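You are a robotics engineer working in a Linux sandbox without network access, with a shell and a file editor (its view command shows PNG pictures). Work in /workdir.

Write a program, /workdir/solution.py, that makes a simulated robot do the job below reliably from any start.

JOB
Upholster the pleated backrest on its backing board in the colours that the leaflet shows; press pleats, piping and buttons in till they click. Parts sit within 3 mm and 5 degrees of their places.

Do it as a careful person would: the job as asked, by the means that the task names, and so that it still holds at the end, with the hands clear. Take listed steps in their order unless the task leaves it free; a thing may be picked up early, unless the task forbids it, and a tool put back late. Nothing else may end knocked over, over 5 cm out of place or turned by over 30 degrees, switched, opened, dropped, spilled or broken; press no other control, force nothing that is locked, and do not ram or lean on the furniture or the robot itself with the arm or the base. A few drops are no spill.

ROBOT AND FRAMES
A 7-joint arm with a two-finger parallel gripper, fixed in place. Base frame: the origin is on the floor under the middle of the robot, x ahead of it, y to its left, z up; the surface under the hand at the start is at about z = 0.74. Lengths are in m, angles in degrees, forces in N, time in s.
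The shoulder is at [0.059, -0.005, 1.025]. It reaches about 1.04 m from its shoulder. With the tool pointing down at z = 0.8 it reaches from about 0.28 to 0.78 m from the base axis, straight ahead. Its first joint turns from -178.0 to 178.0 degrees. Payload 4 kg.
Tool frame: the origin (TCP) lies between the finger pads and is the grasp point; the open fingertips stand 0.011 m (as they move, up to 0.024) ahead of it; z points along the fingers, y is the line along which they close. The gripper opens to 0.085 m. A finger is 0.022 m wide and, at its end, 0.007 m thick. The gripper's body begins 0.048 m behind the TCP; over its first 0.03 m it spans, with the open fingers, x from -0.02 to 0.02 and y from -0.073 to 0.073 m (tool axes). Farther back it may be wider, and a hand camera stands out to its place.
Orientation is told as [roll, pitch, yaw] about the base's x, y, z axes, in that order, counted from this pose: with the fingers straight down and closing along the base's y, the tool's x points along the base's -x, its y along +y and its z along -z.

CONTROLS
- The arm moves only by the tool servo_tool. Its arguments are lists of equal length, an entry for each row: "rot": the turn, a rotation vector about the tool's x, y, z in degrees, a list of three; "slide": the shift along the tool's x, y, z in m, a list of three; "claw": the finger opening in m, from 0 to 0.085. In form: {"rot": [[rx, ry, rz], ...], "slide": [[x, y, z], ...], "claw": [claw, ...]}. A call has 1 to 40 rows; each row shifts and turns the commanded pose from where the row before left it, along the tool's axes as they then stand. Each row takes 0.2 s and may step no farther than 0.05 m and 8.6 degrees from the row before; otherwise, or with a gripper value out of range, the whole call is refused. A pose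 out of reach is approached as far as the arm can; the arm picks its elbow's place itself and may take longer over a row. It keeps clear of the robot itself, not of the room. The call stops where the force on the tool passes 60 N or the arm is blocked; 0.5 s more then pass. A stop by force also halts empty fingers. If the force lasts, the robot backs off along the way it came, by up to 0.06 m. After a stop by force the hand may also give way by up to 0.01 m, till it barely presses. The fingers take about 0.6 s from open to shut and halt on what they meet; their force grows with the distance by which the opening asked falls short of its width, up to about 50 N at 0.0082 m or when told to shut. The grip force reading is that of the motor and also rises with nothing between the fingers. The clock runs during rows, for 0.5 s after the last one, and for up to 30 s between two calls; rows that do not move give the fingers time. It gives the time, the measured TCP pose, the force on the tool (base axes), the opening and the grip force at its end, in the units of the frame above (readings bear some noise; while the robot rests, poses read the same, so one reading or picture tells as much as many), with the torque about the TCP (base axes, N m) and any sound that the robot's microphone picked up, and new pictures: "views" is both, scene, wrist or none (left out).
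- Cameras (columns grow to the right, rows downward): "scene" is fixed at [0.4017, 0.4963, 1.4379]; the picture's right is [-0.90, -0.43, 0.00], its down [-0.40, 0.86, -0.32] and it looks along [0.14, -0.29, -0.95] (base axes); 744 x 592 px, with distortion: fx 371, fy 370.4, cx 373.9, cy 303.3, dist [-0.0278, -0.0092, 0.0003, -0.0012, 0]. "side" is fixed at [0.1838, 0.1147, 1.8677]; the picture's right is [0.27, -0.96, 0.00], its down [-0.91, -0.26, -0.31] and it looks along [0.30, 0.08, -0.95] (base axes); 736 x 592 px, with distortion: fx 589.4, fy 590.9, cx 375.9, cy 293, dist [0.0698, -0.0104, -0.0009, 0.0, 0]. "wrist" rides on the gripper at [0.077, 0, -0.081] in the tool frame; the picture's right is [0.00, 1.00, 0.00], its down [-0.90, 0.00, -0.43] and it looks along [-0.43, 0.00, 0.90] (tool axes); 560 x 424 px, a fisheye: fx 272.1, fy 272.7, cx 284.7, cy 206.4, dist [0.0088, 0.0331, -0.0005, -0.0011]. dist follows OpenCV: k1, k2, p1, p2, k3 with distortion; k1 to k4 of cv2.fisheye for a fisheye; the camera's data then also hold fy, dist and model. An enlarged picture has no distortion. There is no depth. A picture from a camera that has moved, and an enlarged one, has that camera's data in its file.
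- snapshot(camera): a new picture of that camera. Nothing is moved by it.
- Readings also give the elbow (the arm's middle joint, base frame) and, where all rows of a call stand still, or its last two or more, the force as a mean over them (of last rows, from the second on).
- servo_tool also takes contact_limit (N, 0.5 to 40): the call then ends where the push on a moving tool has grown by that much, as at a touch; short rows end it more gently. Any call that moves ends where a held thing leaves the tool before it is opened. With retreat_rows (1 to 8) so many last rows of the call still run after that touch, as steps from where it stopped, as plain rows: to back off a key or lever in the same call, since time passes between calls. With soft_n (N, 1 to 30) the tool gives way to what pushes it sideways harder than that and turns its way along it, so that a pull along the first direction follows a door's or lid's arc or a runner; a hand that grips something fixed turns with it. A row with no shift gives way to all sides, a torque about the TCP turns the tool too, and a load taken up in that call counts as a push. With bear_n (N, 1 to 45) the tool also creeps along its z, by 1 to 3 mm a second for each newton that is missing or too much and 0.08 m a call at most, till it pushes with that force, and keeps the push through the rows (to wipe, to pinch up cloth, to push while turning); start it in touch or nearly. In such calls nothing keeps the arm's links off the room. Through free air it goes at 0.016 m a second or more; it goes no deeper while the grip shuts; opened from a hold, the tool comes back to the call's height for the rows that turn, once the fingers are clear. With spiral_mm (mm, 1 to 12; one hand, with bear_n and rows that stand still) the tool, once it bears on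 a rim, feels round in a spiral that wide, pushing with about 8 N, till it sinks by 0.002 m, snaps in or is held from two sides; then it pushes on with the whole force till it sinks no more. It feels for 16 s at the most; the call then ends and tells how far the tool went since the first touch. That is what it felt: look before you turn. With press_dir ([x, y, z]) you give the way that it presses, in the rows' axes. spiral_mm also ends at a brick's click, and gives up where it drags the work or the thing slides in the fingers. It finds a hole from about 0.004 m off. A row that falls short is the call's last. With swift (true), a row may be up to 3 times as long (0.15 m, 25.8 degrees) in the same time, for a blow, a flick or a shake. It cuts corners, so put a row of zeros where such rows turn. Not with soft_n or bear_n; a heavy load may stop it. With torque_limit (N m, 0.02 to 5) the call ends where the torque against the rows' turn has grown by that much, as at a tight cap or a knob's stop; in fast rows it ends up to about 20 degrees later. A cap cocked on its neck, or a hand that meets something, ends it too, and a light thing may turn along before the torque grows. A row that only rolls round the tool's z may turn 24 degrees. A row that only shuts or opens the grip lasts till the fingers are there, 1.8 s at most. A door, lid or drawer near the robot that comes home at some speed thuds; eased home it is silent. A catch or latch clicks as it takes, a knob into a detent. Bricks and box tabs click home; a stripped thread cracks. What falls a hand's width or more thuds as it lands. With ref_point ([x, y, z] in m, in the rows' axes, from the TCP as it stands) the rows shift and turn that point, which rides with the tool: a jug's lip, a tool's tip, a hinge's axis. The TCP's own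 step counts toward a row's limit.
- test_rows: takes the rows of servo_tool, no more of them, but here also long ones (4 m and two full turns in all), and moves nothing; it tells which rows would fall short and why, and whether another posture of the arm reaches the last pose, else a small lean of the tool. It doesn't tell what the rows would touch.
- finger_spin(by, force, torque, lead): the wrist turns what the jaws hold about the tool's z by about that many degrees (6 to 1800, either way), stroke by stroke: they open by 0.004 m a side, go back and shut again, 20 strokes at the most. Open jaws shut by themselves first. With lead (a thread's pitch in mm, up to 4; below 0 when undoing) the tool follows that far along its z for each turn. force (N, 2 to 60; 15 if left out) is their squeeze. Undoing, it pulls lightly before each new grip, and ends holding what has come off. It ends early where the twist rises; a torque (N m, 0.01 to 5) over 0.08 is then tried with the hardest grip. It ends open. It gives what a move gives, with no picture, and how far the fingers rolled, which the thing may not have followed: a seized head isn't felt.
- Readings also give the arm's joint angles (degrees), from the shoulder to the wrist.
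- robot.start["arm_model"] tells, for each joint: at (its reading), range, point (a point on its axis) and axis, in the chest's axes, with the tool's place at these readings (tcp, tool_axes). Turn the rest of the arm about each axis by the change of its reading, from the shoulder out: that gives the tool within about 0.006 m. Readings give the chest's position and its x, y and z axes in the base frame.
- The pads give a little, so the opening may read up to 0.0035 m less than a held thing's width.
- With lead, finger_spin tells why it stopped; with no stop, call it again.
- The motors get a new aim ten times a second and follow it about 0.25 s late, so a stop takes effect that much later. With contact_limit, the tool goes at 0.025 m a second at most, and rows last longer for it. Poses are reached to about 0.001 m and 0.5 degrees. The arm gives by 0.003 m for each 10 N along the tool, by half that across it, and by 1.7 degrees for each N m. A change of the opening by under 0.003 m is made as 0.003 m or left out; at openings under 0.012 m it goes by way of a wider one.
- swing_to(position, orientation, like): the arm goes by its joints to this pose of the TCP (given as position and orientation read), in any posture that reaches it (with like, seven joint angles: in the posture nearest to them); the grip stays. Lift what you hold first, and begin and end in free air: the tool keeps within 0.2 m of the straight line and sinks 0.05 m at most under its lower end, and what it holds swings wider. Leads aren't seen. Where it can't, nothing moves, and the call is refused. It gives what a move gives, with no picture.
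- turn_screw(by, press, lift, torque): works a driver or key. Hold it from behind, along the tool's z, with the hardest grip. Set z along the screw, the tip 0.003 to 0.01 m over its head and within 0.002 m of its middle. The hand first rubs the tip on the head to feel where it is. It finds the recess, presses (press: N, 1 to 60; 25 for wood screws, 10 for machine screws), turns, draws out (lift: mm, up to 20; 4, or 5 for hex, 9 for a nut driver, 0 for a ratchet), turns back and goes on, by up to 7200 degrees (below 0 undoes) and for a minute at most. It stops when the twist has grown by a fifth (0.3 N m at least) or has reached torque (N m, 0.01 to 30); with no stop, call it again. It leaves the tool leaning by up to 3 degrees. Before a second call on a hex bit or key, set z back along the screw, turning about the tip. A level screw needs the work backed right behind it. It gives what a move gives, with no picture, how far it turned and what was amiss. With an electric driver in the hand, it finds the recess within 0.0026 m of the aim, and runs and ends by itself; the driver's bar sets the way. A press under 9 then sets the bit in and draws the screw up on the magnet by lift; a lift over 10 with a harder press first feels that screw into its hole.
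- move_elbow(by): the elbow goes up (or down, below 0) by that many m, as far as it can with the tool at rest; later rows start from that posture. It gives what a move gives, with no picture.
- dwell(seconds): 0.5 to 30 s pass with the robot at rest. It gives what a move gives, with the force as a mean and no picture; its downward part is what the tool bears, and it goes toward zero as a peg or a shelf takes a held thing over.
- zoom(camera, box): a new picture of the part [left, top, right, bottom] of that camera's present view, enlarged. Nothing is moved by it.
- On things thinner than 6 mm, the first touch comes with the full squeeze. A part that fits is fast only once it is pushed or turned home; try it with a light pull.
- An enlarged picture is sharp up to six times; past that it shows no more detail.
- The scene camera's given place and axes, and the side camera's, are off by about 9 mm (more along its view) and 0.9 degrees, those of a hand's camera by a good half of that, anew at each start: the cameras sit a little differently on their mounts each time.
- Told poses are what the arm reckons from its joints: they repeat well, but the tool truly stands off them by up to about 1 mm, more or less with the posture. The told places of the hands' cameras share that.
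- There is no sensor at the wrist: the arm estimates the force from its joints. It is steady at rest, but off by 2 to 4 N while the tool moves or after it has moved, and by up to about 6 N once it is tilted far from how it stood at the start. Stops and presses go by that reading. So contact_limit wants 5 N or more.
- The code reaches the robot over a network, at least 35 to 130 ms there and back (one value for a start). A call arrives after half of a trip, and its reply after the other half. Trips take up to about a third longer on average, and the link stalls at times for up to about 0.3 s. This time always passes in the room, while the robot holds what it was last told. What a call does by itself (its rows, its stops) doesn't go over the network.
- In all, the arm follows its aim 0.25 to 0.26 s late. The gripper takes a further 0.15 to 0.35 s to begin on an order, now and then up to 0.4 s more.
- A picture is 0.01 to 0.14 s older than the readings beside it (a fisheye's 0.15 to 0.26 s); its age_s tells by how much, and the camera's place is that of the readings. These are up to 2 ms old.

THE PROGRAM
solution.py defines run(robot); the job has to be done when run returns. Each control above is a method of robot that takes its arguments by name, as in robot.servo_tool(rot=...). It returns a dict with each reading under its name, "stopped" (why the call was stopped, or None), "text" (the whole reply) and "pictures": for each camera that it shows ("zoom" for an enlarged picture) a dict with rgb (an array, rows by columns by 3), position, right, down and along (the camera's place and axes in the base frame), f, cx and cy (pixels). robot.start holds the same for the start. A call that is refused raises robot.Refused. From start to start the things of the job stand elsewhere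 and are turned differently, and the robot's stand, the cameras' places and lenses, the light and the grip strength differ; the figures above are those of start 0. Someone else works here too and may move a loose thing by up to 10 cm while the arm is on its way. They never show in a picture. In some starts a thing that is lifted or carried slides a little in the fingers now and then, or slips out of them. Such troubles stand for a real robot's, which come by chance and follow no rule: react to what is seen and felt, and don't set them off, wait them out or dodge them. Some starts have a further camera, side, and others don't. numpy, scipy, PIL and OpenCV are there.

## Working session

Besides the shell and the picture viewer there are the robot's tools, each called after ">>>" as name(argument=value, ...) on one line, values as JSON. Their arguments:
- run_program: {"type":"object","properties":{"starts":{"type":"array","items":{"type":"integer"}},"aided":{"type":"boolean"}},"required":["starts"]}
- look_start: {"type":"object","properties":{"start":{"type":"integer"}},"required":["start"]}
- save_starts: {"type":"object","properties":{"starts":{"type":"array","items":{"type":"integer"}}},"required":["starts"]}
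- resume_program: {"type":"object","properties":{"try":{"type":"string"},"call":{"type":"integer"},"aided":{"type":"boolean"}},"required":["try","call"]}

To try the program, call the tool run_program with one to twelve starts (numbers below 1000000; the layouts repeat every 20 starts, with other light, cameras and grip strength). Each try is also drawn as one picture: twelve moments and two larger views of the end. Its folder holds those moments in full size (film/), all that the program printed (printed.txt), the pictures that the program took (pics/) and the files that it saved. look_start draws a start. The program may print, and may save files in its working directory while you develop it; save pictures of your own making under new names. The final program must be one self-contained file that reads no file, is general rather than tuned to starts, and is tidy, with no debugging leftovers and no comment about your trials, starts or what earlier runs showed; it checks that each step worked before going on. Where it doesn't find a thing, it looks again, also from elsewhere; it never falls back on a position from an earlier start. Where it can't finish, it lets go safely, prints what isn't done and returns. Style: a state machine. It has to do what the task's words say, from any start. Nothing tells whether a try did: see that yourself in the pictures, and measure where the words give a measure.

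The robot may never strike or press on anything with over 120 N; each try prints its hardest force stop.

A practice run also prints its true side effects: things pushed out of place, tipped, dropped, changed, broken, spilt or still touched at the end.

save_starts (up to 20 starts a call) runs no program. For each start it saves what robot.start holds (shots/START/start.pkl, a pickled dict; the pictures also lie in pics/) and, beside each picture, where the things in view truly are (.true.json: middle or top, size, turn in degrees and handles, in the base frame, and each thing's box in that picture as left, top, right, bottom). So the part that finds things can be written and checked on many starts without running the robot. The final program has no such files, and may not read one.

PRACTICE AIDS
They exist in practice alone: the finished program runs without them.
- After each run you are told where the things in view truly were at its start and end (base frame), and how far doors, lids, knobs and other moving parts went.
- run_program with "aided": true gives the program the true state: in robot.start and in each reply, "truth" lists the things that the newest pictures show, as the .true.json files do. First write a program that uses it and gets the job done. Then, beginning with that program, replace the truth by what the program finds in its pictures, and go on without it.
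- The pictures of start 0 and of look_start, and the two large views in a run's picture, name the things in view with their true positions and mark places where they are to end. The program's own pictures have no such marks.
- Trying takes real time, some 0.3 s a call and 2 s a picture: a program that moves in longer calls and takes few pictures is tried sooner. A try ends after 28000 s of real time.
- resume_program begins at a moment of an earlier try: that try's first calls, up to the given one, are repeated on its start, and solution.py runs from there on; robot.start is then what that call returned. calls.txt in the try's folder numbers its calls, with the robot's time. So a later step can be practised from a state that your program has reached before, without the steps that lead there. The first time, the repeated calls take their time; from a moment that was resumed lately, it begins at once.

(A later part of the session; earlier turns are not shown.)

```bash
cd /workdir && cat src/f_find.py src/g_relief.py src/h_pilot.py
```

```text
# ---------------------------------------------------------------------------------------------
# Finding things in pictures taken from above
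# ---------------------------------------------------------------------------------------------

KIT = [("holder", "wood", 1), ("rack", "wood", 1), ("bolster", "white", 2), ("pleat", "white", 2), ("pleat", "teal", 2),
       ("pleat", "blue", 1), ("strip", "red", 4), ("button", "blue", 6)]
SEEN_AS = {"holder": (0.124, 0.068, 0.048), "rack": (0.324, 0.068, 0.006), "bolster": (0.3, 0.05, 0.028),
           "pleat": (0.14, 0.046, 0.026), "strip": (0.134, 0.013, 0.015), "button": (0.018, 0.016, 0.013)}
BENCH_X, BENCH_Y = (-0.32, 0.36), (-0.75, 0.7)
PLEAT_TOP, HOLDER_TOP, BOLSTER_TOP = 0.788, 0.790, 0.792


def slant(view, point):
    return angle_between(view.camera[:3, 3] - point, Z)


def views_of(views, point, most=3):
    """The views that show this point best."""
    showing = [view for view in views if view.sample(view.layers["sight"], point[None, None])[0, 0] > 0.5
               and slant(view, point) < 50]
    return sorted(showing, key=lambda view: slant(view, point))[:most]


def on_level(view, point, z):
    """Where the line of sight through point meets the height z."""
    eye = view.camera[:3, 3]
    return eye + (point - eye) * (z - eye[2]) / (point[2] - eye[2])


def patches(view, board, kind, colour, hidden):
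    """Places where this view shows a patch of the kind's size and colour: (score, level frame), best first."""
    length, width, height = SEEN_AS[kind]
    cell = 0.002 if width < 0.02 else 0.004
    under = apply(inverse(board), view.camera[:3, 3])
    xs = np.arange(max(BENCH_X[0], under[0] - 0.32), min(BENCH_X[1], under[0] + 0.32), cell)
    ys = np.arange(max(BENCH_Y[0], under[1] - 0.32), min(BENCH_Y[1], under[1] + 0.32), cell)
    points = plane(board, xs, ys, TABLE_Z + height - BOARD_Z)
    sight = view.sample(view.layers["sight"] * (1 - hidden), points)
    fill = view.sample(view.layers[colour], points) * sight
    half = int((length / 2 + 0.02) / cell)
    around = grid(*[np.arange(-half, half + 1) * cell] * 2)
    step = 90 if kind == "button" else 4 if width / length < 0.25 else 7.5
    scores = []
    for yaw in np.arange(0, 180, step):
        beyond = (np.abs(around @ turn(Z, yaw)[:2, :2]) - [length / 2, width / 2])
        core, near = np.float32(beyond.max(-1) < -0.001), beyond.max(-1) < 0.014
        ends, sides = np.float32(near & (beyond[..., 0] > 0.006)), np.float32(near & (beyond[..., 1] > 0.006))
        kernel = core / core.sum() - 0.6 * sides / sides.sum() - 0.3 * ends / ends.sum()
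        scores.append(cv2.filter2D(fill, -1, kernel) + 0.3 * cv2.filter2D(1 - sight, -1, core / core.sum()))
    score, yaws = np.max(scores, 0), np.argmax(scores, 0) * step
    peaks = np.argwhere((score > 0.45) & (score == ndimage.maximum_filter(score, int(max(0.9 * width, 0.014) / cell))))
    found = [(score[i, j], shift(points[i, j]) @ pose(axes=board[:3, :3]) @ turn(Z, yaws[i, j])) for i, j in peaks]
    return sorted(found, key=lambda patch: -patch[0])[:12]


def shank_headings(views, head):
    """The two likeliest headings of a white shank that lies from this head."""
    angles = np.radians(np.arange(0, 360, 4))
    along = np.column_stack([np.cos(angles), np.sin(angles), 0 * angles])
    spokes = head + along[:, None] * np.arange(0.013, 0.048, 0.002)[:, None]
    aside = 0.006 * np.cross(Z, along)[:, None]
    ridge = sum(np.maximum(0, view.sample(view.layers["white"], spokes) - np.minimum(
        *[view.sample(view.layers["white"], spokes + side * aside) for side in (-1, 1)])).mean(1)
        + np.maximum(0, view.sample(view.layers["white"], spokes) - np.maximum(
            *[view.sample(view.layers["white"], spokes + side * aside) for side in (-1, 1)])).mean(1) for view in views)
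    peaks = np.flatnonzero(ridge == ndimage.maximum_filter1d(ridge, 9, mode="wrap"))
    return np.degrees(angles[sorted(peaks, key=lambda k: -ridge[k])[:2]])


def attitudes(kind, views, centre):
    """The ways in which a thing of this kind may rest, as turns from its upright."""
    if kind == "button":
        return [turn(Z, yaw) @ turn(Y, -81) for yaw in shank_headings(views, centre)]
    return [turn(X, roll) for roll in {"strip": (0, 84, -84), "pleat": (0, 90, -90)}.get(kind, (0,))]


def levels_on(thing):
    return {round(cloud[:, 2].max(), 3) for cloud in thing.clouds()[:2 if thing.colour == "wood" else 1]}


def guesses(view, views, kind, colour, patch, bench):
    """The things that a patch may be, resting on the table or on what is known to lie there."""
    height = SEEN_AS[kind][2]
    levels = {TABLE_Z} | {level for thing in bench.things() if thing.kind != "leaflet" for level in levels_on(thing)
                          if thing.spans(on_level(view, patch[:3, 3], level + height), 0.004)}
    for level in [TABLE_Z] if colour == "wood" else levels:
        centre = on_level(view, patch[:3, 3], level + height)
        if level == TABLE_Z and any(stand.kind == "rack" and stand.spans(centre, -0.003) for stand in bench.stands):
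            continue
        for attitude in attitudes(kind, views, centre):
            thing = Thing(kind, colour, shift(centre) @ (np.eye(4) if kind == "button" else pose(axes=patch[:3, :3])) @ attitude)
            thing = thing.resting_on(level)
            seen = thing.clouds()[0].mean(0)
            yield thing.at(shift(on_level(view, centre, seen[2]) - seen) @ thing.frame)
        if kind == "button" and level > PLEAT_TOP:
            yield Thing(kind, colour, shift(on_level(view, centre, level + 0.005)))


def level_axes(thing):
    return frame_from(thing.centre, thing.frame[:3, 0] + 1e-3 * thing.frame[:3, 2], Z)[:3, :3]


def slide_fit(views, thing, reach=0.008):
    """The thing fitted to the views at much the same height and lean."""
    lying = thing.kind == "button" and thing.frame[2, 2] < 0.9
    return fit(views, thing, (10, 10, 0.3, 0.5, 0.5, 10 if lying else 5), level_axes(thing), reach)


def evidence(views, thing):
    """How many outline points speak for the thing, less those against it; and the share in its best view."""
    marks = [support(view, thing) for view in views]
    return sum((mark - 0.35).sum() for mark in marks), max((mark.sum() / max(len(mark), 30) for mark in marks), default=0)


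def best_fit(views, guesses):
    """The guess that fits best, allowed to lean or to lie higher where the views clearly say so."""
    thing = max((slide_fit(views, guess) for guess in guesses),
                key=lambda thing: evidence(views, thing)[0] - 500 * thing.centre[2])
    if len(views) > 1 and thing.colour != "wood":
        spread = (6, 6, 5, 15, 15, 15) if thing.kind == "button" else (10, 10, 5, 12, 4, 5)
        leaning = fit(views, thing, spread, level_axes(thing), 0.006)
        if evidence(views, leaning)[0] > 1.1 * evidence(views, thing)[0] + 3:
            return leaning
    return thing


def own_share(view, thing, others):
    """How much of the thing's main piece shows its colour in this view and is not one of the others."""
    area = view.cover(thing.clouds()[:1], 0) * view.layers["sight"]
    free = 1 - view.cover([other.clouds()[0] for other in others], 0)
    return (area * free * view.layers[thing.colour]).sum() / (area.sum() + 20)


def find_things(views, bench, kind, colour):
    """The things of this kind and colour that the views show besides the known ones, clearest first."""
    same = [thing for thing in bench.things() if thing.colour == colour or thing.kind == "leaflet"]
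    candidates = []
    for view in views:
        hidden = view.cover([thing.clouds()[0] for thing in same], 1)
        candidates += [(score - slant(view, patch[:3, 3]) / 100, view, patch)
                       for score, patch in patches(view, bench.frame, kind, colour, hidden)]
    found = []
    for _, view, patch in sorted(candidates, key=lambda candidate: -candidate[0]):
        taken = view.cover([thing.clouds()[0] for thing in same + [thing for share, thing in found if share > 0.7]], 1)
        showing = views_of(views, patch[:3, 3])
        if not showing or slant(view, patch[:3, 3]) > 45 or view.sample(taken, patch[None, None, :3, 3])[0, 0] > 0.5:
            continue
        thing = best_fit(showing, guesses(view, showing, kind, colour, patch, bench))
        share = evidence(showing, thing)[1]
        if share > 0.42:
            found.append((share, thing))
    things = []
    for share, thing in sorted(found, key=lambda pair: -pair[0]):
        shares = [own_share(view, thing, things + same) for view in views_of(views, thing.centre)]
        if max(shares, default=0) > 0.55:
            thing.share = share
            things.append(thing)
    return things


# ---------------------------------------------------------------------------------------------
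# Room for the hand: the height of everything on the bench, on a raster in the board's frame
# ---------------------------------------------------------------------------------------------

CELL, COARSE = 0.001, 5
ORIGIN = np.array([BENCH_X[0], BENCH_Y[0]])
RASTER = (round((BENCH_X[1] - BENCH_X[0]) / CELL), round((BENCH_Y[1] - BENCH_Y[0]) / CELL))
BODY_MARGIN, UNSEEN_HEIGHT = 0.009, 0.08
HAND_BODY = np.concatenate([skin(grid(*box), 0.018) for box in (
    ((0.062, 0.1), (-0.018, 0.018), (-0.118, -0.078)), ((-0.055, -0.02), (-0.017, 0.017), (-0.135, -0.09)),
    ((0.04, 0.092), (-0.045, 0.045), (-0.17, -0.15)), ((-0.036, 0.036), (-0.05, 0.05), (-0.13, -0.08)))]
    + [lathe(None, *[(0.047, z) for z in np.arange(-0.37, -0.12, 0.03)]).points[::3]])


@functools.lru_cache(100)
def finger_points(millimetres):
    """Points on the fingers and the palm, in the tool's frame, at this opening."""
    return np.concatenate([skin(piece, 0.006 if number < 4 else 0.011) for number, piece in enumerate(finger_pieces(millimetres / 1000))])


def top_of(cloud):
    """The raster window that a convex cloud covers, and its heights there."""
    cells = (cloud[:, :2] - ORIGIN) / CELL
    low = np.clip(np.floor(cells.min(0)), 0, np.array(RASTER) - 1).astype(int)
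    high = np.clip(np.ceil(cells.max(0)) + 1, low + 1, RASTER).astype(int)
    flat = np.float32(grid(*map(np.arange, low, high)) * CELL + ORIGIN)
    inside = np.zeros(flat.shape[:2], np.uint8)
    cv2.fillConvexPoly(inside, cv2.convexHull((cells - low)[:, ::-1].round().astype(np.int32)), 1)
    heights = np.full(inside.shape, cloud[:, 2].max(), np.float32)
    for a, b, c, d in np.unique(ConvexHull(cloud).equations.round(5), axis=0):
        if c > 0.2:
            heights = np.minimum(heights, -(a * flat[..., 0] + b * flat[..., 1] + d) / c)
    return np.s_[low[0]:high[0], low[1]:high[1]], np.float32((heights + BOARD_Z) * inside)


@functools.lru_cache(256)
def tops_of(thing, board):
    return [top_of(apply(inverse(board.frame), cloud)) for cloud in thing.clouds()]


class Relief:
    """The heights of the ground and of these things."""

    def __init__(self, board, ground, things):
        self.board, self.from_base, self.grown = board, inverse(board.frame), {0: ground.copy()}
        for thing in things:
            for window, heights in tops_of(thing, board):
                np.maximum(self.grown[0][window], heights, out=self.grown[0][window])

    def only(self, thing):
        return Relief(self.board, np.zeros(RASTER, np.float32), [thing])

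    def under(self, points, margin=0.0):
        """The greatest height within the margin around each point."""
        radius = round(margin / CELL)
        if radius not in self.grown:
            self.grown[radius] = cv2.dilate(self.grown[0], disc(radius))
        cells = ((apply(self.from_base, points)[..., :2] - ORIGIN) / CELL + 0.5).astype(int)
        return self.grown[radius][np.clip(cells[..., 0], 0, RASTER[0] - 1), np.clip(cells[..., 1], 0, RASTER[1] - 1)]

    def overlap(self, frames, points, margin):
        """How far each frame has to rise for these points, which ride on it, to be clear."""
        frames = np.asarray(frames)
        placed = points @ np.swapaxes(frames[..., :3, :3], -1, -2) + frames[..., None, :3, 3]
        return (self.under(placed, margin) - placed[..., 2]).max(-1)

    def rise(self, tools, opening, margin):
        """How far each tool pose has to rise for the hand to be clear."""
        return np.maximum(self.overlap(tools, finger_points(round(1000 * opening)), margin),
                          self.overlap(tools, HAND_BODY, BODY_MARGIN) + 0.003)


def coarse_plane(board, z):
    return plane(board, *[ORIGIN[k] + CELL * (np.arange(0, RASTER[k], COARSE) + COARSE // 2) for k in (0, 1)], z - BOARD_Z)


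def table_top(views, board):
    """Which cells of the coarse raster lie on the table."""
    points = coarse_plane(board, TABLE_Z)
    green = np.max([view.sample(view.layers["green"] * view.layers["sight"], points) for view in views], 0) > 0.6
    cells = np.argwhere(ndimage.binary_opening(green, iterations=2))
    return cv2.fillConvexPoly(np.zeros(green.shape, np.uint8), cv2.convexHull(np.int32(cells[:, ::-1])), 1) > 0


def least_height(views, feet, heights):
    """The height to which columns may be cut down and still fill their outline in the views."""
    def area(view, cap):
        pixels = view.project(np.r_[feet, feet + np.minimum(heights, cap)[:, None] * Z])
        return cv2.contourArea(cv2.convexHull(np.float32(pixels)))

    showing = [view for view in views if view.shows(feet).all()]
    caps = [cap for cap in np.unique(heights) if all(area(view, cap) >= 0.98 * area(view, 1) for view in showing)]
    return caps[0] + 0.01 if len(showing) > 1 else heights.max()


def ground_of(views, board, table, things):
    """The heights of the table and of whatever stands on it besides these things, carved from the views."""
    free = [np.maximum(view.layers["green"], view.cover([c for thing in things for c in thing.clouds()], 3)) for view in views]
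    solid, heights = ndimage.binary_erosion(table, iterations=2), np.zeros(table.shape)
    for level in np.arange(0.005, 0.16, 0.01):
        points = coarse_plane(board, TABLE_Z + level)
        sights = [view.sample(view.layers["sight"], points) > 0.9 for view in views]
        for view, layer, sight in zip(views, free, sights):
            solid &= ~(sight & (view.sample(layer, points) > 0.8))
        solid &= np.any(sights, 0) | (level < UNSEEN_HEIGHT) | (heights > UNSEEN_HEIGHT)
        solid = ndimage.binary_opening(solid, np.ones((2, 2)))
        heights[solid] = level + 0.01
    labels, count = ndimage.label(heights)
    for blob in (labels == label + 1 for label in range(count)):
        heights[blob] = np.minimum(heights[blob], least_height(views, coarse_plane(board, TABLE_Z)[blob], heights[blob]))
    return np.kron(np.float32(TABLE_Z + heights), np.ones((COARSE, COARSE), np.float32))


class Bench:
    """What is known of the bench: fixed things, loose parts, parts in their places, and the ground."""

    def __init__(self, frame):
        self.frame, self.board = frame, Thing("board", "wood", frame)
        self.leaflet = Thing("leaflet", None, frame @ shift(0.153, 0, TABLE_Z - BOARD_Z))
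        self.stands, self.loose, self.placed = [], [], []
        self.table, self.ground = None, np.full(RASTER, TABLE_Z + UNSEEN_HEIGHT, np.float32)
        self.reliefs = {}

    def things(self):
        return [self.board, self.leaflet] + self.stands + self.loose + self.placed

    def take_stock(self, views):
        """Finds the stands and the loose parts in these views, and carves the ground from what is left."""
        self.stands, self.loose, self.reliefs = [], [], {}
        self.ground = np.full(RASTER, TABLE_Z, np.float32)
        for kind, colour, count in KIT:
            count -= sum((part.kind, part.colour) == (kind, colour) for part in self.placed)
            if count:
                (self.stands if colour == "wood" else self.loose).extend(find_things(views, self, kind, colour)[:count])
        self.ground, self.reliefs = ground_of(views, self.frame, self.table, self.things()), {}

    def relief(self, *without):
        things = tuple(thing for thing in self.things() if thing not in without)
        if things not in self.reliefs:
            self.reliefs = dict(list(self.reliefs.items())[-3:])
            self.reliefs[things] = Relief(self.board, self.ground, things)
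        return self.reliefs[things]


# ---------------------------------------------------------------------------------------------
# Going places and looking
# ---------------------------------------------------------------------------------------------

CLEARANCE, LOWEST_FLIGHT, HOVER = 0.012, 0.78, 0.06


def headroom(relief, tools, opening, load):
    """How far each tool pose has to rise for the hand, and the points that it carries, to fly freely."""
    points = finger_points(round(1000 * opening))[:60]
    needed = relief.rise(tools, opening, 0.009)
    if load is not None:
        points, needed = np.r_[points, load], np.maximum(needed, relief.overlap(tools, load, 0.009))
    lowest = (tools[..., 2, :3] @ points.T).min(-1) + tools[..., 2, 3]
    return np.maximum(needed, LOWEST_FLIGHT - lowest) + CLEARANCE


def routes(arm, relief, board, goal, opening, load):
    """Paths that take the hand, and the points that it carries, up, across and down to goal; shortest first."""
    ends = apply(inverse(board), [arm.aim[:3, 3], goal[:3, 3]])
    found = []
    for lane, long_way in itertools.product((None, 0.02, -0.06), (0, 1)):
        corners = [] if lane is None else apply(board, [[lane, y, z] for _, y, z in ends + 0.2 * (ends[::-1] - ends)])
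        across = np.array([arm.aim] + sweep(arm.aim, goal, corners, long_way))
        dense = np.array([tool for a, b in zip(across, across[1:]) for tool in (a, blend(a, b, 0.5))] + [goal])
        needed = dense[:, 2, 3] + headroom(relief, dense, opening, load)
        level = np.maximum(across[:, 2, 3], ndimage.maximum_filter1d(needed, 5)[::2])
        level = np.minimum(np.maximum.accumulate(level), np.maximum.accumulate(level[::-1])[::-1])
        level = np.max(level - 0.015 * np.abs(np.subtract(*np.indices((len(level),) * 2))), 1)
        stops = [raised(tool, z - tool[2, 3]) for tool, z in zip(across, level)]
        stops = [arm.aim, *stops, goal]
        path = [tool for a, b in zip(stops, stops[1:]) for tool in line(a, b, 0.048) if np.abs(a - b).max() > 1e-4] or [goal]
        found.append((len(path) + 100 * (level.max() - across[:, 2, 3].max()), path))
    return [path for _, path in sorted(found, key=lambda route: route[0])]


class Pilot:
    """Moves the hand about over the bench and takes its pictures."""

    def __init__(self, robot):
        self.robot, self.arm = robot, Arm(robot)
        self.lens, self.mount = View(robot.start["pictures"]["wrist"]), np.eye(4)
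        self.tint = self.table = None

    def route(self, bench, goal, load=None, claw=None):
        """The easiest path to goal that the arm can follow, or None."""
        arm, options = self.arm, []
        for path in routes(arm, bench.relief(), bench.frame, goal, max(arm.gap, claw or 0), load):
            postures = arm.model.track(path, arm.joints)
            if postures:
                strains = [arm.model.strain(joints) for joints in postures]
                options.append((0.03 * len(path) + strains[-1] + 0.3 * max(strains), len(options), path))
                if max(strains) < 1:
                    break
        return min(options)[2] if options else None

    def travel(self, bench, goal, load=None, claw=None):
        """Takes the hand to goal over the bench, by the joints if rows will not do."""
        arm = self.arm
        path = self.route(bench, goal, load, claw)
        if path is not None and not arm.run(path, claw, rest=2):
            raise Trouble("the hand was stopped on its way: " + arm.stopped)
        if arm.miss(goal) > 0.01:
            note("SWING", path is None, arm.miss(goal))  # DEV
            self.unwind(bench, goal, load)
            path = self.route(bench, goal, load, claw)
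            if path is None or not arm.run(path, claw, rest=2) or arm.miss(goal) > 0.01:
                raise Trouble("the arm found no way to a pose")

    def hover(self, bench, tool, load=None, claw=None):
        """Takes the hand to the lowest pose, straight over this one, at which it can fly freely."""
        above = raised(tool, max(0, headroom(bench.relief(), tool, self.arm.gap if claw is None else claw, load)))
        if self.arm.miss(above) > 0.0025 or claw is not None:
            self.travel(bench, above, load, claw)
        if self.arm.miss(above) > 0.0025:
            self.arm.move(above)

    def lower(self, bench, tool, load=None, claw=None, beyond=0.0):
        """Comes gently down on a pose, or so far beyond it, and tells how far above it the hand ended."""
        self.hover(bench, tool, load, claw)
        if self.arm.feel(raised(tool, -beyond)) and self.arm.tool[2, 3] > tool[2, 3] + 0.007:
            self.arm.feel(raised(tool, -beyond), 9)
        return self.arm.tool[2, 3] - tool[2, 3]

    def unwind(self, bench, goal, load):
        """Gives the arm a fresh posture, high over the near side of the board."""
        arm = self.arm
        high = shift(apply(bench.frame, [-0.05, 0, 0.3]))
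        here = high @ pose(axes=frame_from(np.zeros(3), arm.tool[:3, 0], -Z)[:3, :3])
        path = self.route(bench, here, load)
        arm.run(path or line(arm.aim, raised(arm.aim, max(0.02, high[2, 3] - arm.tool[2, 3]))))
        for side in (goal[:3, 0], bench.frame[:3, 0]):
            there = high @ frame_from(np.zeros(3), side, -Z)
            joints = arm.model.posture(there)
            if joints is not None and arm.swing(there, joints):
                return

    def vantage(self, bench, target, distance, sides, aside=np.zeros(3)):
        """An easy pose from which the camera sees target as steeply as may be, from a point this far aside."""
        arm, options = self.arm, []
        outward = unit((target - arm.model.shoulder) * [1, 1, 0])
        for (rank, side), back in itertools.product(enumerate(sides), np.arange(-0.12, 0.25, 0.03)):
            eye = target + aside + distance * Z - back * outward
            axes = frame_from(np.zeros(3), side, target - eye) @ turn(Y, 12.5)
            options.append((abs(back - 0.001) + 0.04 * rank, shift(eye) @ axes @ shift(-CAMERA_ON_TOOL[:3, 3])))
        for _, tool in sorted(options, key=lambda option: option[0]):
            if bench.relief().rise(tool, OPEN, 0.009) < -0.015:
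                joints = arm.model.posture(tool)
                if joints is not None and arm.model.strain(joints) < 0.9 and arm.model.in_reach(tool, 0.01):
                    return tool
        raise Trouble("there is no pose to look from")

    def develop(self, view):
        """Sets a view's camera right and sorts its colours, once the camera and the table are known."""
        if self.tint is not None:
            view.remount(self.mount)
            view.classify(self.tint, self.table)
        return view

    def wide_view(self):
        return self.develop(View(self.robot.snapshot(camera="wrist")["pictures"]["wrist"], self.arm.tool, self.arm.gap))

    def close_view(self, points, least=45):
        """An enlarged picture of these points, at least so many pixels to each side."""
        self.lens.camera = self.arm.tool @ self.mount @ CAMERA_ON_TOOL
        size, pixels = np.array(self.lens.rgb.shape[1::-1]), self.lens.project(points)
        pixels = np.clip(pixels[np.abs(pixels).max(1) < 5000], 0, size)
        if not len(pixels):
            return self.wide_view()
        half = np.clip(np.ptp(pixels, axis=0).max() / 2 + 12, least, 190)
        middle = np.clip((pixels.min(0) + pixels.max(0)) / 2, half, size - half)
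        reply = self.robot.zoom(camera="wrist", box=[int(k) for k in np.r_[middle - half, middle + half]])
        return self.develop(View(reply["pictures"]["zoom"], self.arm.tool, self.arm.gap))
```

```bash
cd /workdir && cat src/i_plan.py
```

```text
# ---------------------------------------------------------------------------------------------
# Planning how to take a part and where the hand has to bring it
# ---------------------------------------------------------------------------------------------

PLEAT_PITCH = 0.062
SLACKS = [(0.007, 0.005, 0.0), (0.004, 0.003, 0.3), (0.0025, 0.002, 1.0), (0.0015, 0.001, 2.5)]
RELEASE_SLACK = {"pleat": 0.0035, "bolster": 0.002, "strip": 0.004, "button": 0.007}
MOST_DROP = {"pleat": 0.008, "bolster": 0.014, "strip": 0.016, "button": 0.012}
STRIP_LEAN, SHANK_OUT, SHANK_TIP = 33, 0.018, (0, 0, -0.052)


def places(board, colours):
    """Every part in its place, in the leaflet's order; colours are the pleats', along the board's y."""
    def part(kind, colour, x, y, z, yaw=0):
        return Thing(kind, colour, board @ shift(x, y, z) @ turn(Z, yaw))

    return ([part("pleat", colours[k + 2], 0, k * PLEAT_PITCH, 0.018) for k in (0, 1, -1, 2, -2)]
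            + [part("strip", "red", 0, k * PLEAT_PITCH, 0.0165) for k in (1.5, 0.5, -0.5, -1.5)]
            + [part("bolster", "white", x, 0, 0.02, 90) for x in (0.098, -0.098)]
            + [part("button", "blue", x, y, 0.0443) for x, y, _ in BOARD_HOLES[::-1]])


class Grasp:
    """A tool pose that pinches a thing.  give: how far it may rise; final: whether it serves for placing;
    skew: by how much the fingers close askew to the thing, as seen from above."""

    def __init__(self, tool, width, give, cost, final=False, skew=0):
        self.tool, self.width, self.give, self.final, self.skew = tool, width, give, final, skew
        self.cost, self.opening = cost + (skew / 18) ** 2, None


def pinch(thing, contacts, toward, pitch, roll, depth):
    """The tool pose, and the width, for pinching two contact points given in the thing's frame.  The camera
    is on the side of toward, the fingers point that way by pitch, and their tips pass the contacts by depth."""
    first, second = apply(thing.frame, contacts)
    forward = np.array([first[1] - second[1], second[0] - first[0], 0])
    axes = frame_from(np.zeros(3), forward * np.sign(forward @ toward), -Z) @ turn(X, roll) @ turn(Y, pitch)
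    width, deeper = np.abs((second - first) @ axes[:3, 1:3])
    return shift((first + second) / 2) @ axes @ shift(0, 0, deeper / 2 + depth - tip_reach(width)), width


def long_pinches(thing):
    """Grasps across a pleat, bolster or strip, however it lies."""
    upright, sideways = thing.frame[2, 2] > 0.75, abs(thing.frame[2, 2]) < 0.75
    height, by_end = thing.pieces[0].high[2], sideways and thing.kind == "strip"
    if sideways:
        contacts, depth, give = np.array([-height * Z, height * Z]), 0.004, 0.0035
    else:
        depth, give = {"pleat": (0.01, 0.009), "bolster": (0.0025, 0.005), "strip": (0.003, 0.002)}[thing.kind]
        level = height - (0.004 if thing.kind == "strip" else 0.011) if upright else 0
        contacts = np.array([-thing.half[1] * Y, thing.half[1] * Y]) + level * Z
    offsets = {"pleat": (0.02, 0.04, 0.055), "bolster": (0.031, 0.062, 0.093), "strip": (0.025, 0.045, 0.056, 0.063)}[thing.kind]
    for side, pitch, roll in itertools.product((-1, 1), (0, 15, -15, 30, -30, 45, -45, 55, -55), range(-24, 25, 8)):
        tool, width = pinch(thing, contacts, side * thing.frame[:3, 0], pitch, roll, depth)
        tool = tool @ shift(0.008 * np.clip(pitch / 30, -1, 1), 0, 0)
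        askew = abs(90 - angle_between(tool[:3, 2], thing.frame[:3, :3] @ (contacts[1] - contacts[0])))
        if askew >= 25:
            continue
        for offset in (0, *offsets, *np.negative(offsets)):
            final = askew < 12 and abs(offset) > 0.05 if by_end else askew < 5 and upright and abs(offset) < 0.7 * thing.half[0]
            cost = (pitch / 30) ** 2 + (askew / 16) ** 2 + 10 * abs(offset) * (not by_end or not final)
            there = shift(offset * thing.frame[:3, 0]) @ tool
            yield Grasp(there, width, give, cost, final and abs(pitch) < 50)
            if by_end and abs(pitch) > 20 and abs(offset) < 0.05:
                for skew in (-30, -15, 15, 30):
                    yield Grasp(turn_about(apply(thing.frame, offset * X), Z, skew) @ there, width, give, cost, skew=skew)


def button_pinches(thing):
    """Grasps of a button: across its head, across its shank, or over its head from top to underside."""
    shank = -thing.frame[:3, 2]
    if shank[2] < -0.8:
        for yaw, pitch in itertools.product(range(0, 360, 15), (0, 20, 40, -20)):
            spun = thing.at(thing.frame @ turn(Z, yaw))
            tool, width = pinch(spun, [-0.011 * Y, 0.011 * Y], spun.frame[:3, 0], pitch, 0, 0.003)
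            yield Grasp(tool, width, 0.002 + 0.0001 * abs(pitch), (pitch / 30) ** 2, True)
        return
    level = thing.at(frame_from(thing.centre, Z, -shank))
    for side, pitch, roll, skew in itertools.product(
            (1, -1), (41, 52, 30, 20, 10, 0, -10, -20, -30, -45), (0, -12, 12, -24, 24), (0, -15, 15, -30, 30)):
        final = side > 0 and pitch > 25 and not skew
        cost, about = ((pitch - 41 * final) / 30) ** 2 + (roll / 18) ** 2, turn_about(thing.centre, shank, roll)
        tool = about @ pinch(level, [-0.011 * Y, 0.011 * Y], side * shank, side * pitch, 0, 0.0075)[0]
        yield Grasp(turn_about(thing.centre, Z, skew) @ tool @ shift(0.004 * final, 0, 0), 0.022, 0.007, cost, final, skew)
        for down in (0.02, 0.036) if abs(roll) < 20 else ():
            tool = about @ pinch(level, [[0, -0.003, -down], [0, 0.003, -down]], side * shank, pitch, 0, 0.004)[0]
            yield Grasp(turn_about(thing.centre + down * shank, Z, skew) @ tool @ shift(0.008 * np.clip(pitch / 30, -1, 1), 0, 0),
                        0.006, 0.004, cost + 0.5 + 20 * down, skew=skew)
        tool = pinch(level, [[0.005, 0, -0.004], [0.005, 0, 0.0073]], side * level.frame[:3, 1], 0, roll / 2, 0.001)[0]
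        yield Grasp(turn_about(thing.centre, Z, skew) @ turn_about(thing.centre, shank, pitch) @ tool, 0.012, 0.0015, cost + 2, skew=skew)


def with_room(relief, own, grasp):
    """The grasp with the opening, and at the height, that leave the fingers most room; or None."""
    width, best = grasp.width, None
    least = relief.rise(grasp.tool, width, 0.001) + 0.001
    while grasp.skew and least < grasp.give and own.rise(raised(grasp.tool, max(least, 0)), width + 0.003, 0) > 0:
        width += 0.003
        if width > OPEN - 0.014:
            return None
    for slack, margin, penalty in SLACKS[::-1] if least < grasp.give else ():
        rise = max(0, least, relief.rise(grasp.tool, width + 2 * slack, margin) + 0.001)
        cost = grasp.cost + penalty + 0.6 * rise / grasp.give
        if rise >= grasp.give:
            break
        if best is None or cost < best.cost:
            best = copy.copy(grasp)
            best.tool, best.opening, best.cost = raised(grasp.tool, rise), width + 2 * slack, cost
    return best


def grasps(relief, arm, thing, final):
    """Yields the grasps for which there is room around the thing, the safest first."""
    own = relief.only(thing)
    queue = []
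    for grasp in (button_pinches if thing.kind == "button" else long_pinches)(thing):
        if (grasp.final or not final) and arm.model.can_land(grasp.tool):
            grasp.cost += arm.reluctance(grasp.tool)
            heapq.heappush(queue, (grasp.cost, len(queue), grasp))
    while queue:
        _, number, grasp = heapq.heappop(queue)
        if grasp.opening is not None:
            yield grasp
        elif grasp := with_room(relief, own, grasp):
            heapq.heappush(queue, (grasp.cost, number, grasp))


def entry_frames(place, held):
    """The part's frames at which the hand may let it go into its place, each with a cost.
    held is the part's frame in the tool's."""
    if place.kind == "button":
        return [(raised(place.frame, SHANK_OUT) @ turn(Z, yaw), 0) for yaw in range(0, 360, 20)]
    ways = [place.frame, place.frame @ turn(Z, 180)]
    if place.kind != "strip":
        return [(way, 0) for way in ways]
    if abs(held[1, 2]) < 0.7:
        return [(way @ shift(out, 0, 0), 0) for way in ways for out in (-0.005, 0.005)]
    end = np.sign(inverse(held)[0, 3])
    return [(way @ shift(end * out, -0.00035 * side, 0.0077) @ turn(X, -side * STRIP_LEAN) @ shift(0, 0, 0.0165), 20 * out)
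            for way in ways for side in (-1, 1) for out in (0.03, 0.038, 0.046)]


def easiest(arm, options, worst=1.5):
    """Of (cost, tool, ...) options, the one that is best once the arm's strain is counted, or None."""
    best = None
    for option in sorted(options, key=lambda option: option[0]):
        if best is not None and option[0] >= best[0] - 0.3:
            break
        joints = arm.model.posture(option[1])
        if joints is not None and arm.model.strain(joints) < worst:
            cost = option[0] + arm.model.strain(joints)
            best = (cost, *option[1:]) if best is None or cost < best[0] else best
    return best


def entry(relief, arm, place, held, width, start):
    """(cost, tool pose) for letting the held thing go into its place, coming from the pose start; or None."""
    options = []
    for frame, cost in entry_frames(place, held):
        tool = frame @ inverse(held)
        leaning = angle_between(frame[:3, 2], Z) > 10
        rise = max(0, relief.rise(tool, width + 2 * RELEASE_SLACK[place.kind], 0.001))
        if tool[2, 2] < -0.25 and rise <= (0 if leaning else MOST_DROP[place.kind]) and arm.model.can_land(tool):
            inward = unit((arm.model.shoulder - tool[:3, 3]) * [1, 1, 0]) @ tool[:3, 2]
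            cost += 60 * rise + 0.5 * max(0, inward) + 0.4 * np.linalg.norm(rotation_between(start, tool)) ** 0.3
            options.append((cost, raised(tool, rise)))
    return easiest(arm, options)


def plan_placing(relief, arm, thing, place):
    """(cost, grasp) for taking the thing straight to its place, or None."""
    best = None
    for grasp in itertools.islice(grasps(relief, arm, thing, True), 40):
        if best is not None and grasp.cost + 0.5 > best[0]:
            break
        into = entry(relief, arm, place, inverse(grasp.tool) @ thing.frame, grasp.width, grasp.tool)
        onto = into and easiest(arm, [(grasp.cost + into[0], grasp.tool)])
        if onto and (best is None or onto[0] < best[0]):
            best = onto[0], grasp
    return best


def plan_taking(relief, arm, thing):
    """(cost, grasp) of the safest grasp of any sort, or None."""
    best = easiest(arm, [(grasp.cost, grasp.tool, grasp) for grasp in itertools.islice(grasps(relief, arm, thing, False), 25)])
    return best and best[::2]


def free_spots(bench, arm, thing):
    """Points of the table with room around them and in easy reach, the best first."""
    points = coarse_plane(bench.frame, TABLE_Z)
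    free = bench.table & (bench.relief(thing).under(points) < TABLE_Z + 0.002)
    room = ndimage.distance_transform_edt(free) * COARSE * CELL
    away = np.linalg.norm((points - arm.model.shoulder)[..., :2], axis=-1)
    cost = (0.6 * np.linalg.norm(points - thing.centre, axis=-1) + 0.6 * np.linalg.norm(points - bench.frame[:3, 3], axis=-1)
            + 3 * np.abs(away - 0.5) - 12 * np.minimum(room, 0.07))
    cost[room < 0.03] = np.inf
    spots = []
    while np.isfinite(cost).any() and len(spots) < 10:
        spots.append(points[np.unravel_index(cost.argmin(), cost.shape)])
        cost[np.linalg.norm(points - spots[-1], axis=-1) < 0.04] = np.inf
    return spots


def lies_free(bench, thing, moved, margin):
    """Whether the thing, moved so, is on the table and clear of everything else."""
    points = apply(moved.frame, thing.points)
    cells = ((apply(inverse(bench.frame), points)[:, :2] - ORIGIN) / (CELL * COARSE)).astype(int)
    on_table = bench.table[tuple(np.clip(cells, 0, np.array(bench.table.shape) - 1).T)]
    return on_table.mean() > 0.9 and np.mean(bench.relief(thing).under(points, margin) > moved.heights()[0] + 0.008) < 0.02


def toppled(thing):
    return thing.kind in ("pleat", "bolster") and thing.frame[2, 2] < 0.75


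def righted(thing):
    """The turn with which a part is put down: as it lay, or rolled so that it falls toward its base."""
    if thing.kind == "button" and thing.frame[2, 2] > 0.8:
        return turn(thing.frame[:3, 1], 50) @ pose(axes=thing.frame[:3, :3])
    roll = np.sign(thing.frame[2, 1]) * 58 * toppled(thing)
    return pose(axes=thing.frame[:3, :3]) @ turn(X, -roll)


def plan_parking(bench, arm, thing, place, held, opening):
    """(tool pose, thing) for putting the held thing down on a free spot from which it can be taken well."""
    relief, found = bench.relief(thing), []
    for rank, spot in enumerate(free_spots(bench, arm, thing)):
        options = []
        for yaw in range(-180, 180, 30):
            parked = thing.at(turn(Z, yaw) @ righted(thing))
            parked = parked.at(shift(spot - apply(parked.frame, thing.points).mean(0)) @ parked.frame).resting_on(TABLE_Z)
            tool = parked.frame @ inverse(held)
            rise = max(0, relief.rise(tool, opening, 0.005) + 0.001)
            if rise < 0.008 and lies_free(bench, thing, parked, 0.016) and (ease := easiest(arm, [(0, tool)], 1)):
                options.append((ease[0] + abs(yaw) / 300 + 150 * rise + 0.1 * rank, raised(tool, rise), parked))
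        for cost, tool, parked in sorted(options, key=lambda option: option[0])[:5]:
            plan = (0,) if toppled(thing) else plan_placing(relief, arm, parked, place)
            found.append((cost + (plan[0] if plan else 10), tool, parked))
            if plan and plan[0] < 1.5:
                break
        if found and min(option[0] for option in found) < 2 + 0.3 * rank:
            break
    return min(found, key=lambda option: option[0])[1:] if found else None


def stroke(bench, arm, thing, contact, direction, distance):
    """(cost, first pose, last pose) for pushing the thing so far at the contact point with shut fingers, or None."""
    (bottom, top), options = thing.heights(), []
    outward = unit((contact - arm.model.shoulder) * [1, 1, 0])
    for yaw, lean in itertools.product(range(0, 360, 90), (0, 15, 30, 45, 58)):
        tool = turn(np.cross(outward, Z), lean) @ turn(Z, yaw) @ frame_from(np.zeros(3), direction, -Z)
        tool = shift(contact - tip_reach(0) * tool[:3, 2]) @ tool
        tool = raised(tool, bottom + 0.0015 - apply(tool, finger_points(0))[:, 2].min())
        fingers = apply(tool, finger_points(0))
        ahead = ((fingers[fingers[:, 2] < top] - contact) @ direction).max()
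        path = np.array([shift(direction * (way - ahead)) @ tool for way in np.linspace(-0.004, distance, 12)])
        rise = max(0, bench.relief(thing).rise(path, 0, 0.002).max() + 0.001)
        if rise < 0.5 * (top - bottom) and arm.model.can_land(path[0]) and arm.model.can_land(path[-1]):
            options.append(((lean / 40) ** 2 + 150 * rise + arm.reluctance(path[0]), raised(path[0], rise), raised(path[-1], rise)))
    return easiest(arm, options)


def shoves(thing):
    """Ways to push a thing along or across: (contact point, direction, offset from its middle)."""
    along = unit(thing.frame[:3, 2 if thing.kind == "button" else 0] * [1, 1, 0])
    cloud = np.concatenate(thing.clouds()) - thing.centre
    for direction in along, -along:
        yield thing.centre + direction * (cloud @ direction).min(), direction, 0
        across = np.cross(Z, direction)
        for offset in (0,) if thing.kind == "button" else (0, -0.75 * thing.half[0], 0.75 * thing.half[0]):
            yield thing.centre + offset * direction + across * (cloud @ across).min(), across, offset


def shoved(thing, direction, offset, distance):
    """The thing after a push across it: straight on at its middle, else swung about a point beyond that."""
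    if not offset:
        return thing.at(shift(distance * direction) @ thing.frame)
    beyond = -np.sign(offset) * 0.4 * thing.half[0]
    pivot = thing.centre + beyond * np.cross(direction, Z)
    return thing.at(turn_about(pivot, Z, np.degrees(np.arctan(distance / (offset - beyond)))) @ thing.frame)


def plan_pushing(bench, arm, thing):
    """(cost, first pose, last pose, thing after it) of a push that frees the thing or brings it nearer, or None."""
    def distance_of(part):
        return np.linalg.norm((apply(part.frame, part.points) - arm.model.shoulder)[:, :2], axis=1).min()

    options = []
    for contact, direction, offset in shoves(thing):
        for distance in (0.025, 0.05, 0.075, 0.11):
            steps = [shoved(thing, direction, offset, way) for way in np.linspace(0.012, distance + 0.005, 6)]
            push = all(lies_free(bench, thing, step, 0) for step in steps) and stroke(bench, arm, thing, contact, direction, distance)
            if not push:
                break
            plan = plan_taking(bench.relief(thing), arm, steps[-1])
            gain = distance_of(thing) - distance_of(steps[-1])
            if plan or gain > 0.015:
                options.append((push[0] + (plan[0] if plan else 14 - 20 * gain) + 5 * distance, *push[1:], steps[-1]))
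            if plan and plan[0] < 1:
                break
    return min(options, key=lambda option: option[0], default=None)


def blocks(thing, place):
    """Whether the thing lies where this part, or the fingers that bring it, have to go."""
    points = apply(inverse(place.frame) @ thing.frame, thing.points)
    return bool(np.all(np.abs(points[:, :2]) < place.half[:2] + 0.012, 1).any())


def in_groove(strip, place):
    """Whether a strip stands in the gap where it belongs, however far out of it lengthwise."""
    there = inverse(place.frame) @ strip.frame
    return (strip.kind == "strip" and abs(there[0, 0]) > 0.98 and there[2, 2] > 0.8
            and np.all(np.abs(there[:3, 3]) < [0.06, 0.006, 0.012]))


def plan_step(bench, arm, place, favourite):
    """What to do next toward filling this place: (action, part, first tool pose, plan)."""
    spares = [part for part in bench.loose if part.like(place)]
    blockers = [part for part in bench.loose if blocks(part, place)]
    if not spares:
        raise Trouble(f"no {place.colour} {place.kind} is in sight")
    options = []

    def consider(action, part, plan, penalty):
        if plan:
            first = plan[1] if action == "push" else plan[1].tool
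            options.append((plan[0] + penalty - 1.5 * (part is favourite), action, part, first, plan[1:]))

    def nothing_below(cost):
        return all(option[0] > cost for option in options)

    for part in spares:
        if blockers == [part] and in_groove(part, place):
            return "seat", part, upright_tool(arm, place.frame @ shift(0, 0, 0.02), 0), None
        if blockers in ([], [part]):
            consider("place", part, plan_placing(bench.relief(part), arm, part, place), 0)
    parts = [part for part in blockers if part not in spares] or blockers or spares
    for part in parts if nothing_below(4.5) else ():
        consider("park", part, plan_taking(bench.relief(part), arm, part), 4)
    for part in parts if nothing_below(8) else ():
        consider("push", part, plan_pushing(bench, arm, part), 6)
    for part, other in itertools.product(parts, bench.loose) if nothing_below(12) else ():
        if other not in parts and other.spans(part.centre, 0.1) and plan_taking(bench.relief(part, other), arm, part):
            consider("park", other, plan_taking(bench.relief(other), arm, other), 9)
    note("options", [(round(float(o[0]), 1), o[1], o[2].kind, o[2].centre[:2].round(3).tolist()) for o in options])  # DEV
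    if not options:
        raise Trouble(f"the hand cannot get at a {parts[0].kind}")
    return min(options, key=lambda option: option[0])[1:]


def upright_tool(arm, frame, ahead):
    """The easier upright tool pose that has its x along the frame's and the frame's origin so far ahead."""
    tools = [frame_from(frame[:3, 3] + ahead * Z, side * frame[:3, 0], -Z) for side in (1, -1)]
    best = easiest(arm, [(0.2 * np.linalg.norm(rotation_between(arm.tool, tool)), tool) for tool in tools], 9)
    return best[1] if best else tools[0]
```

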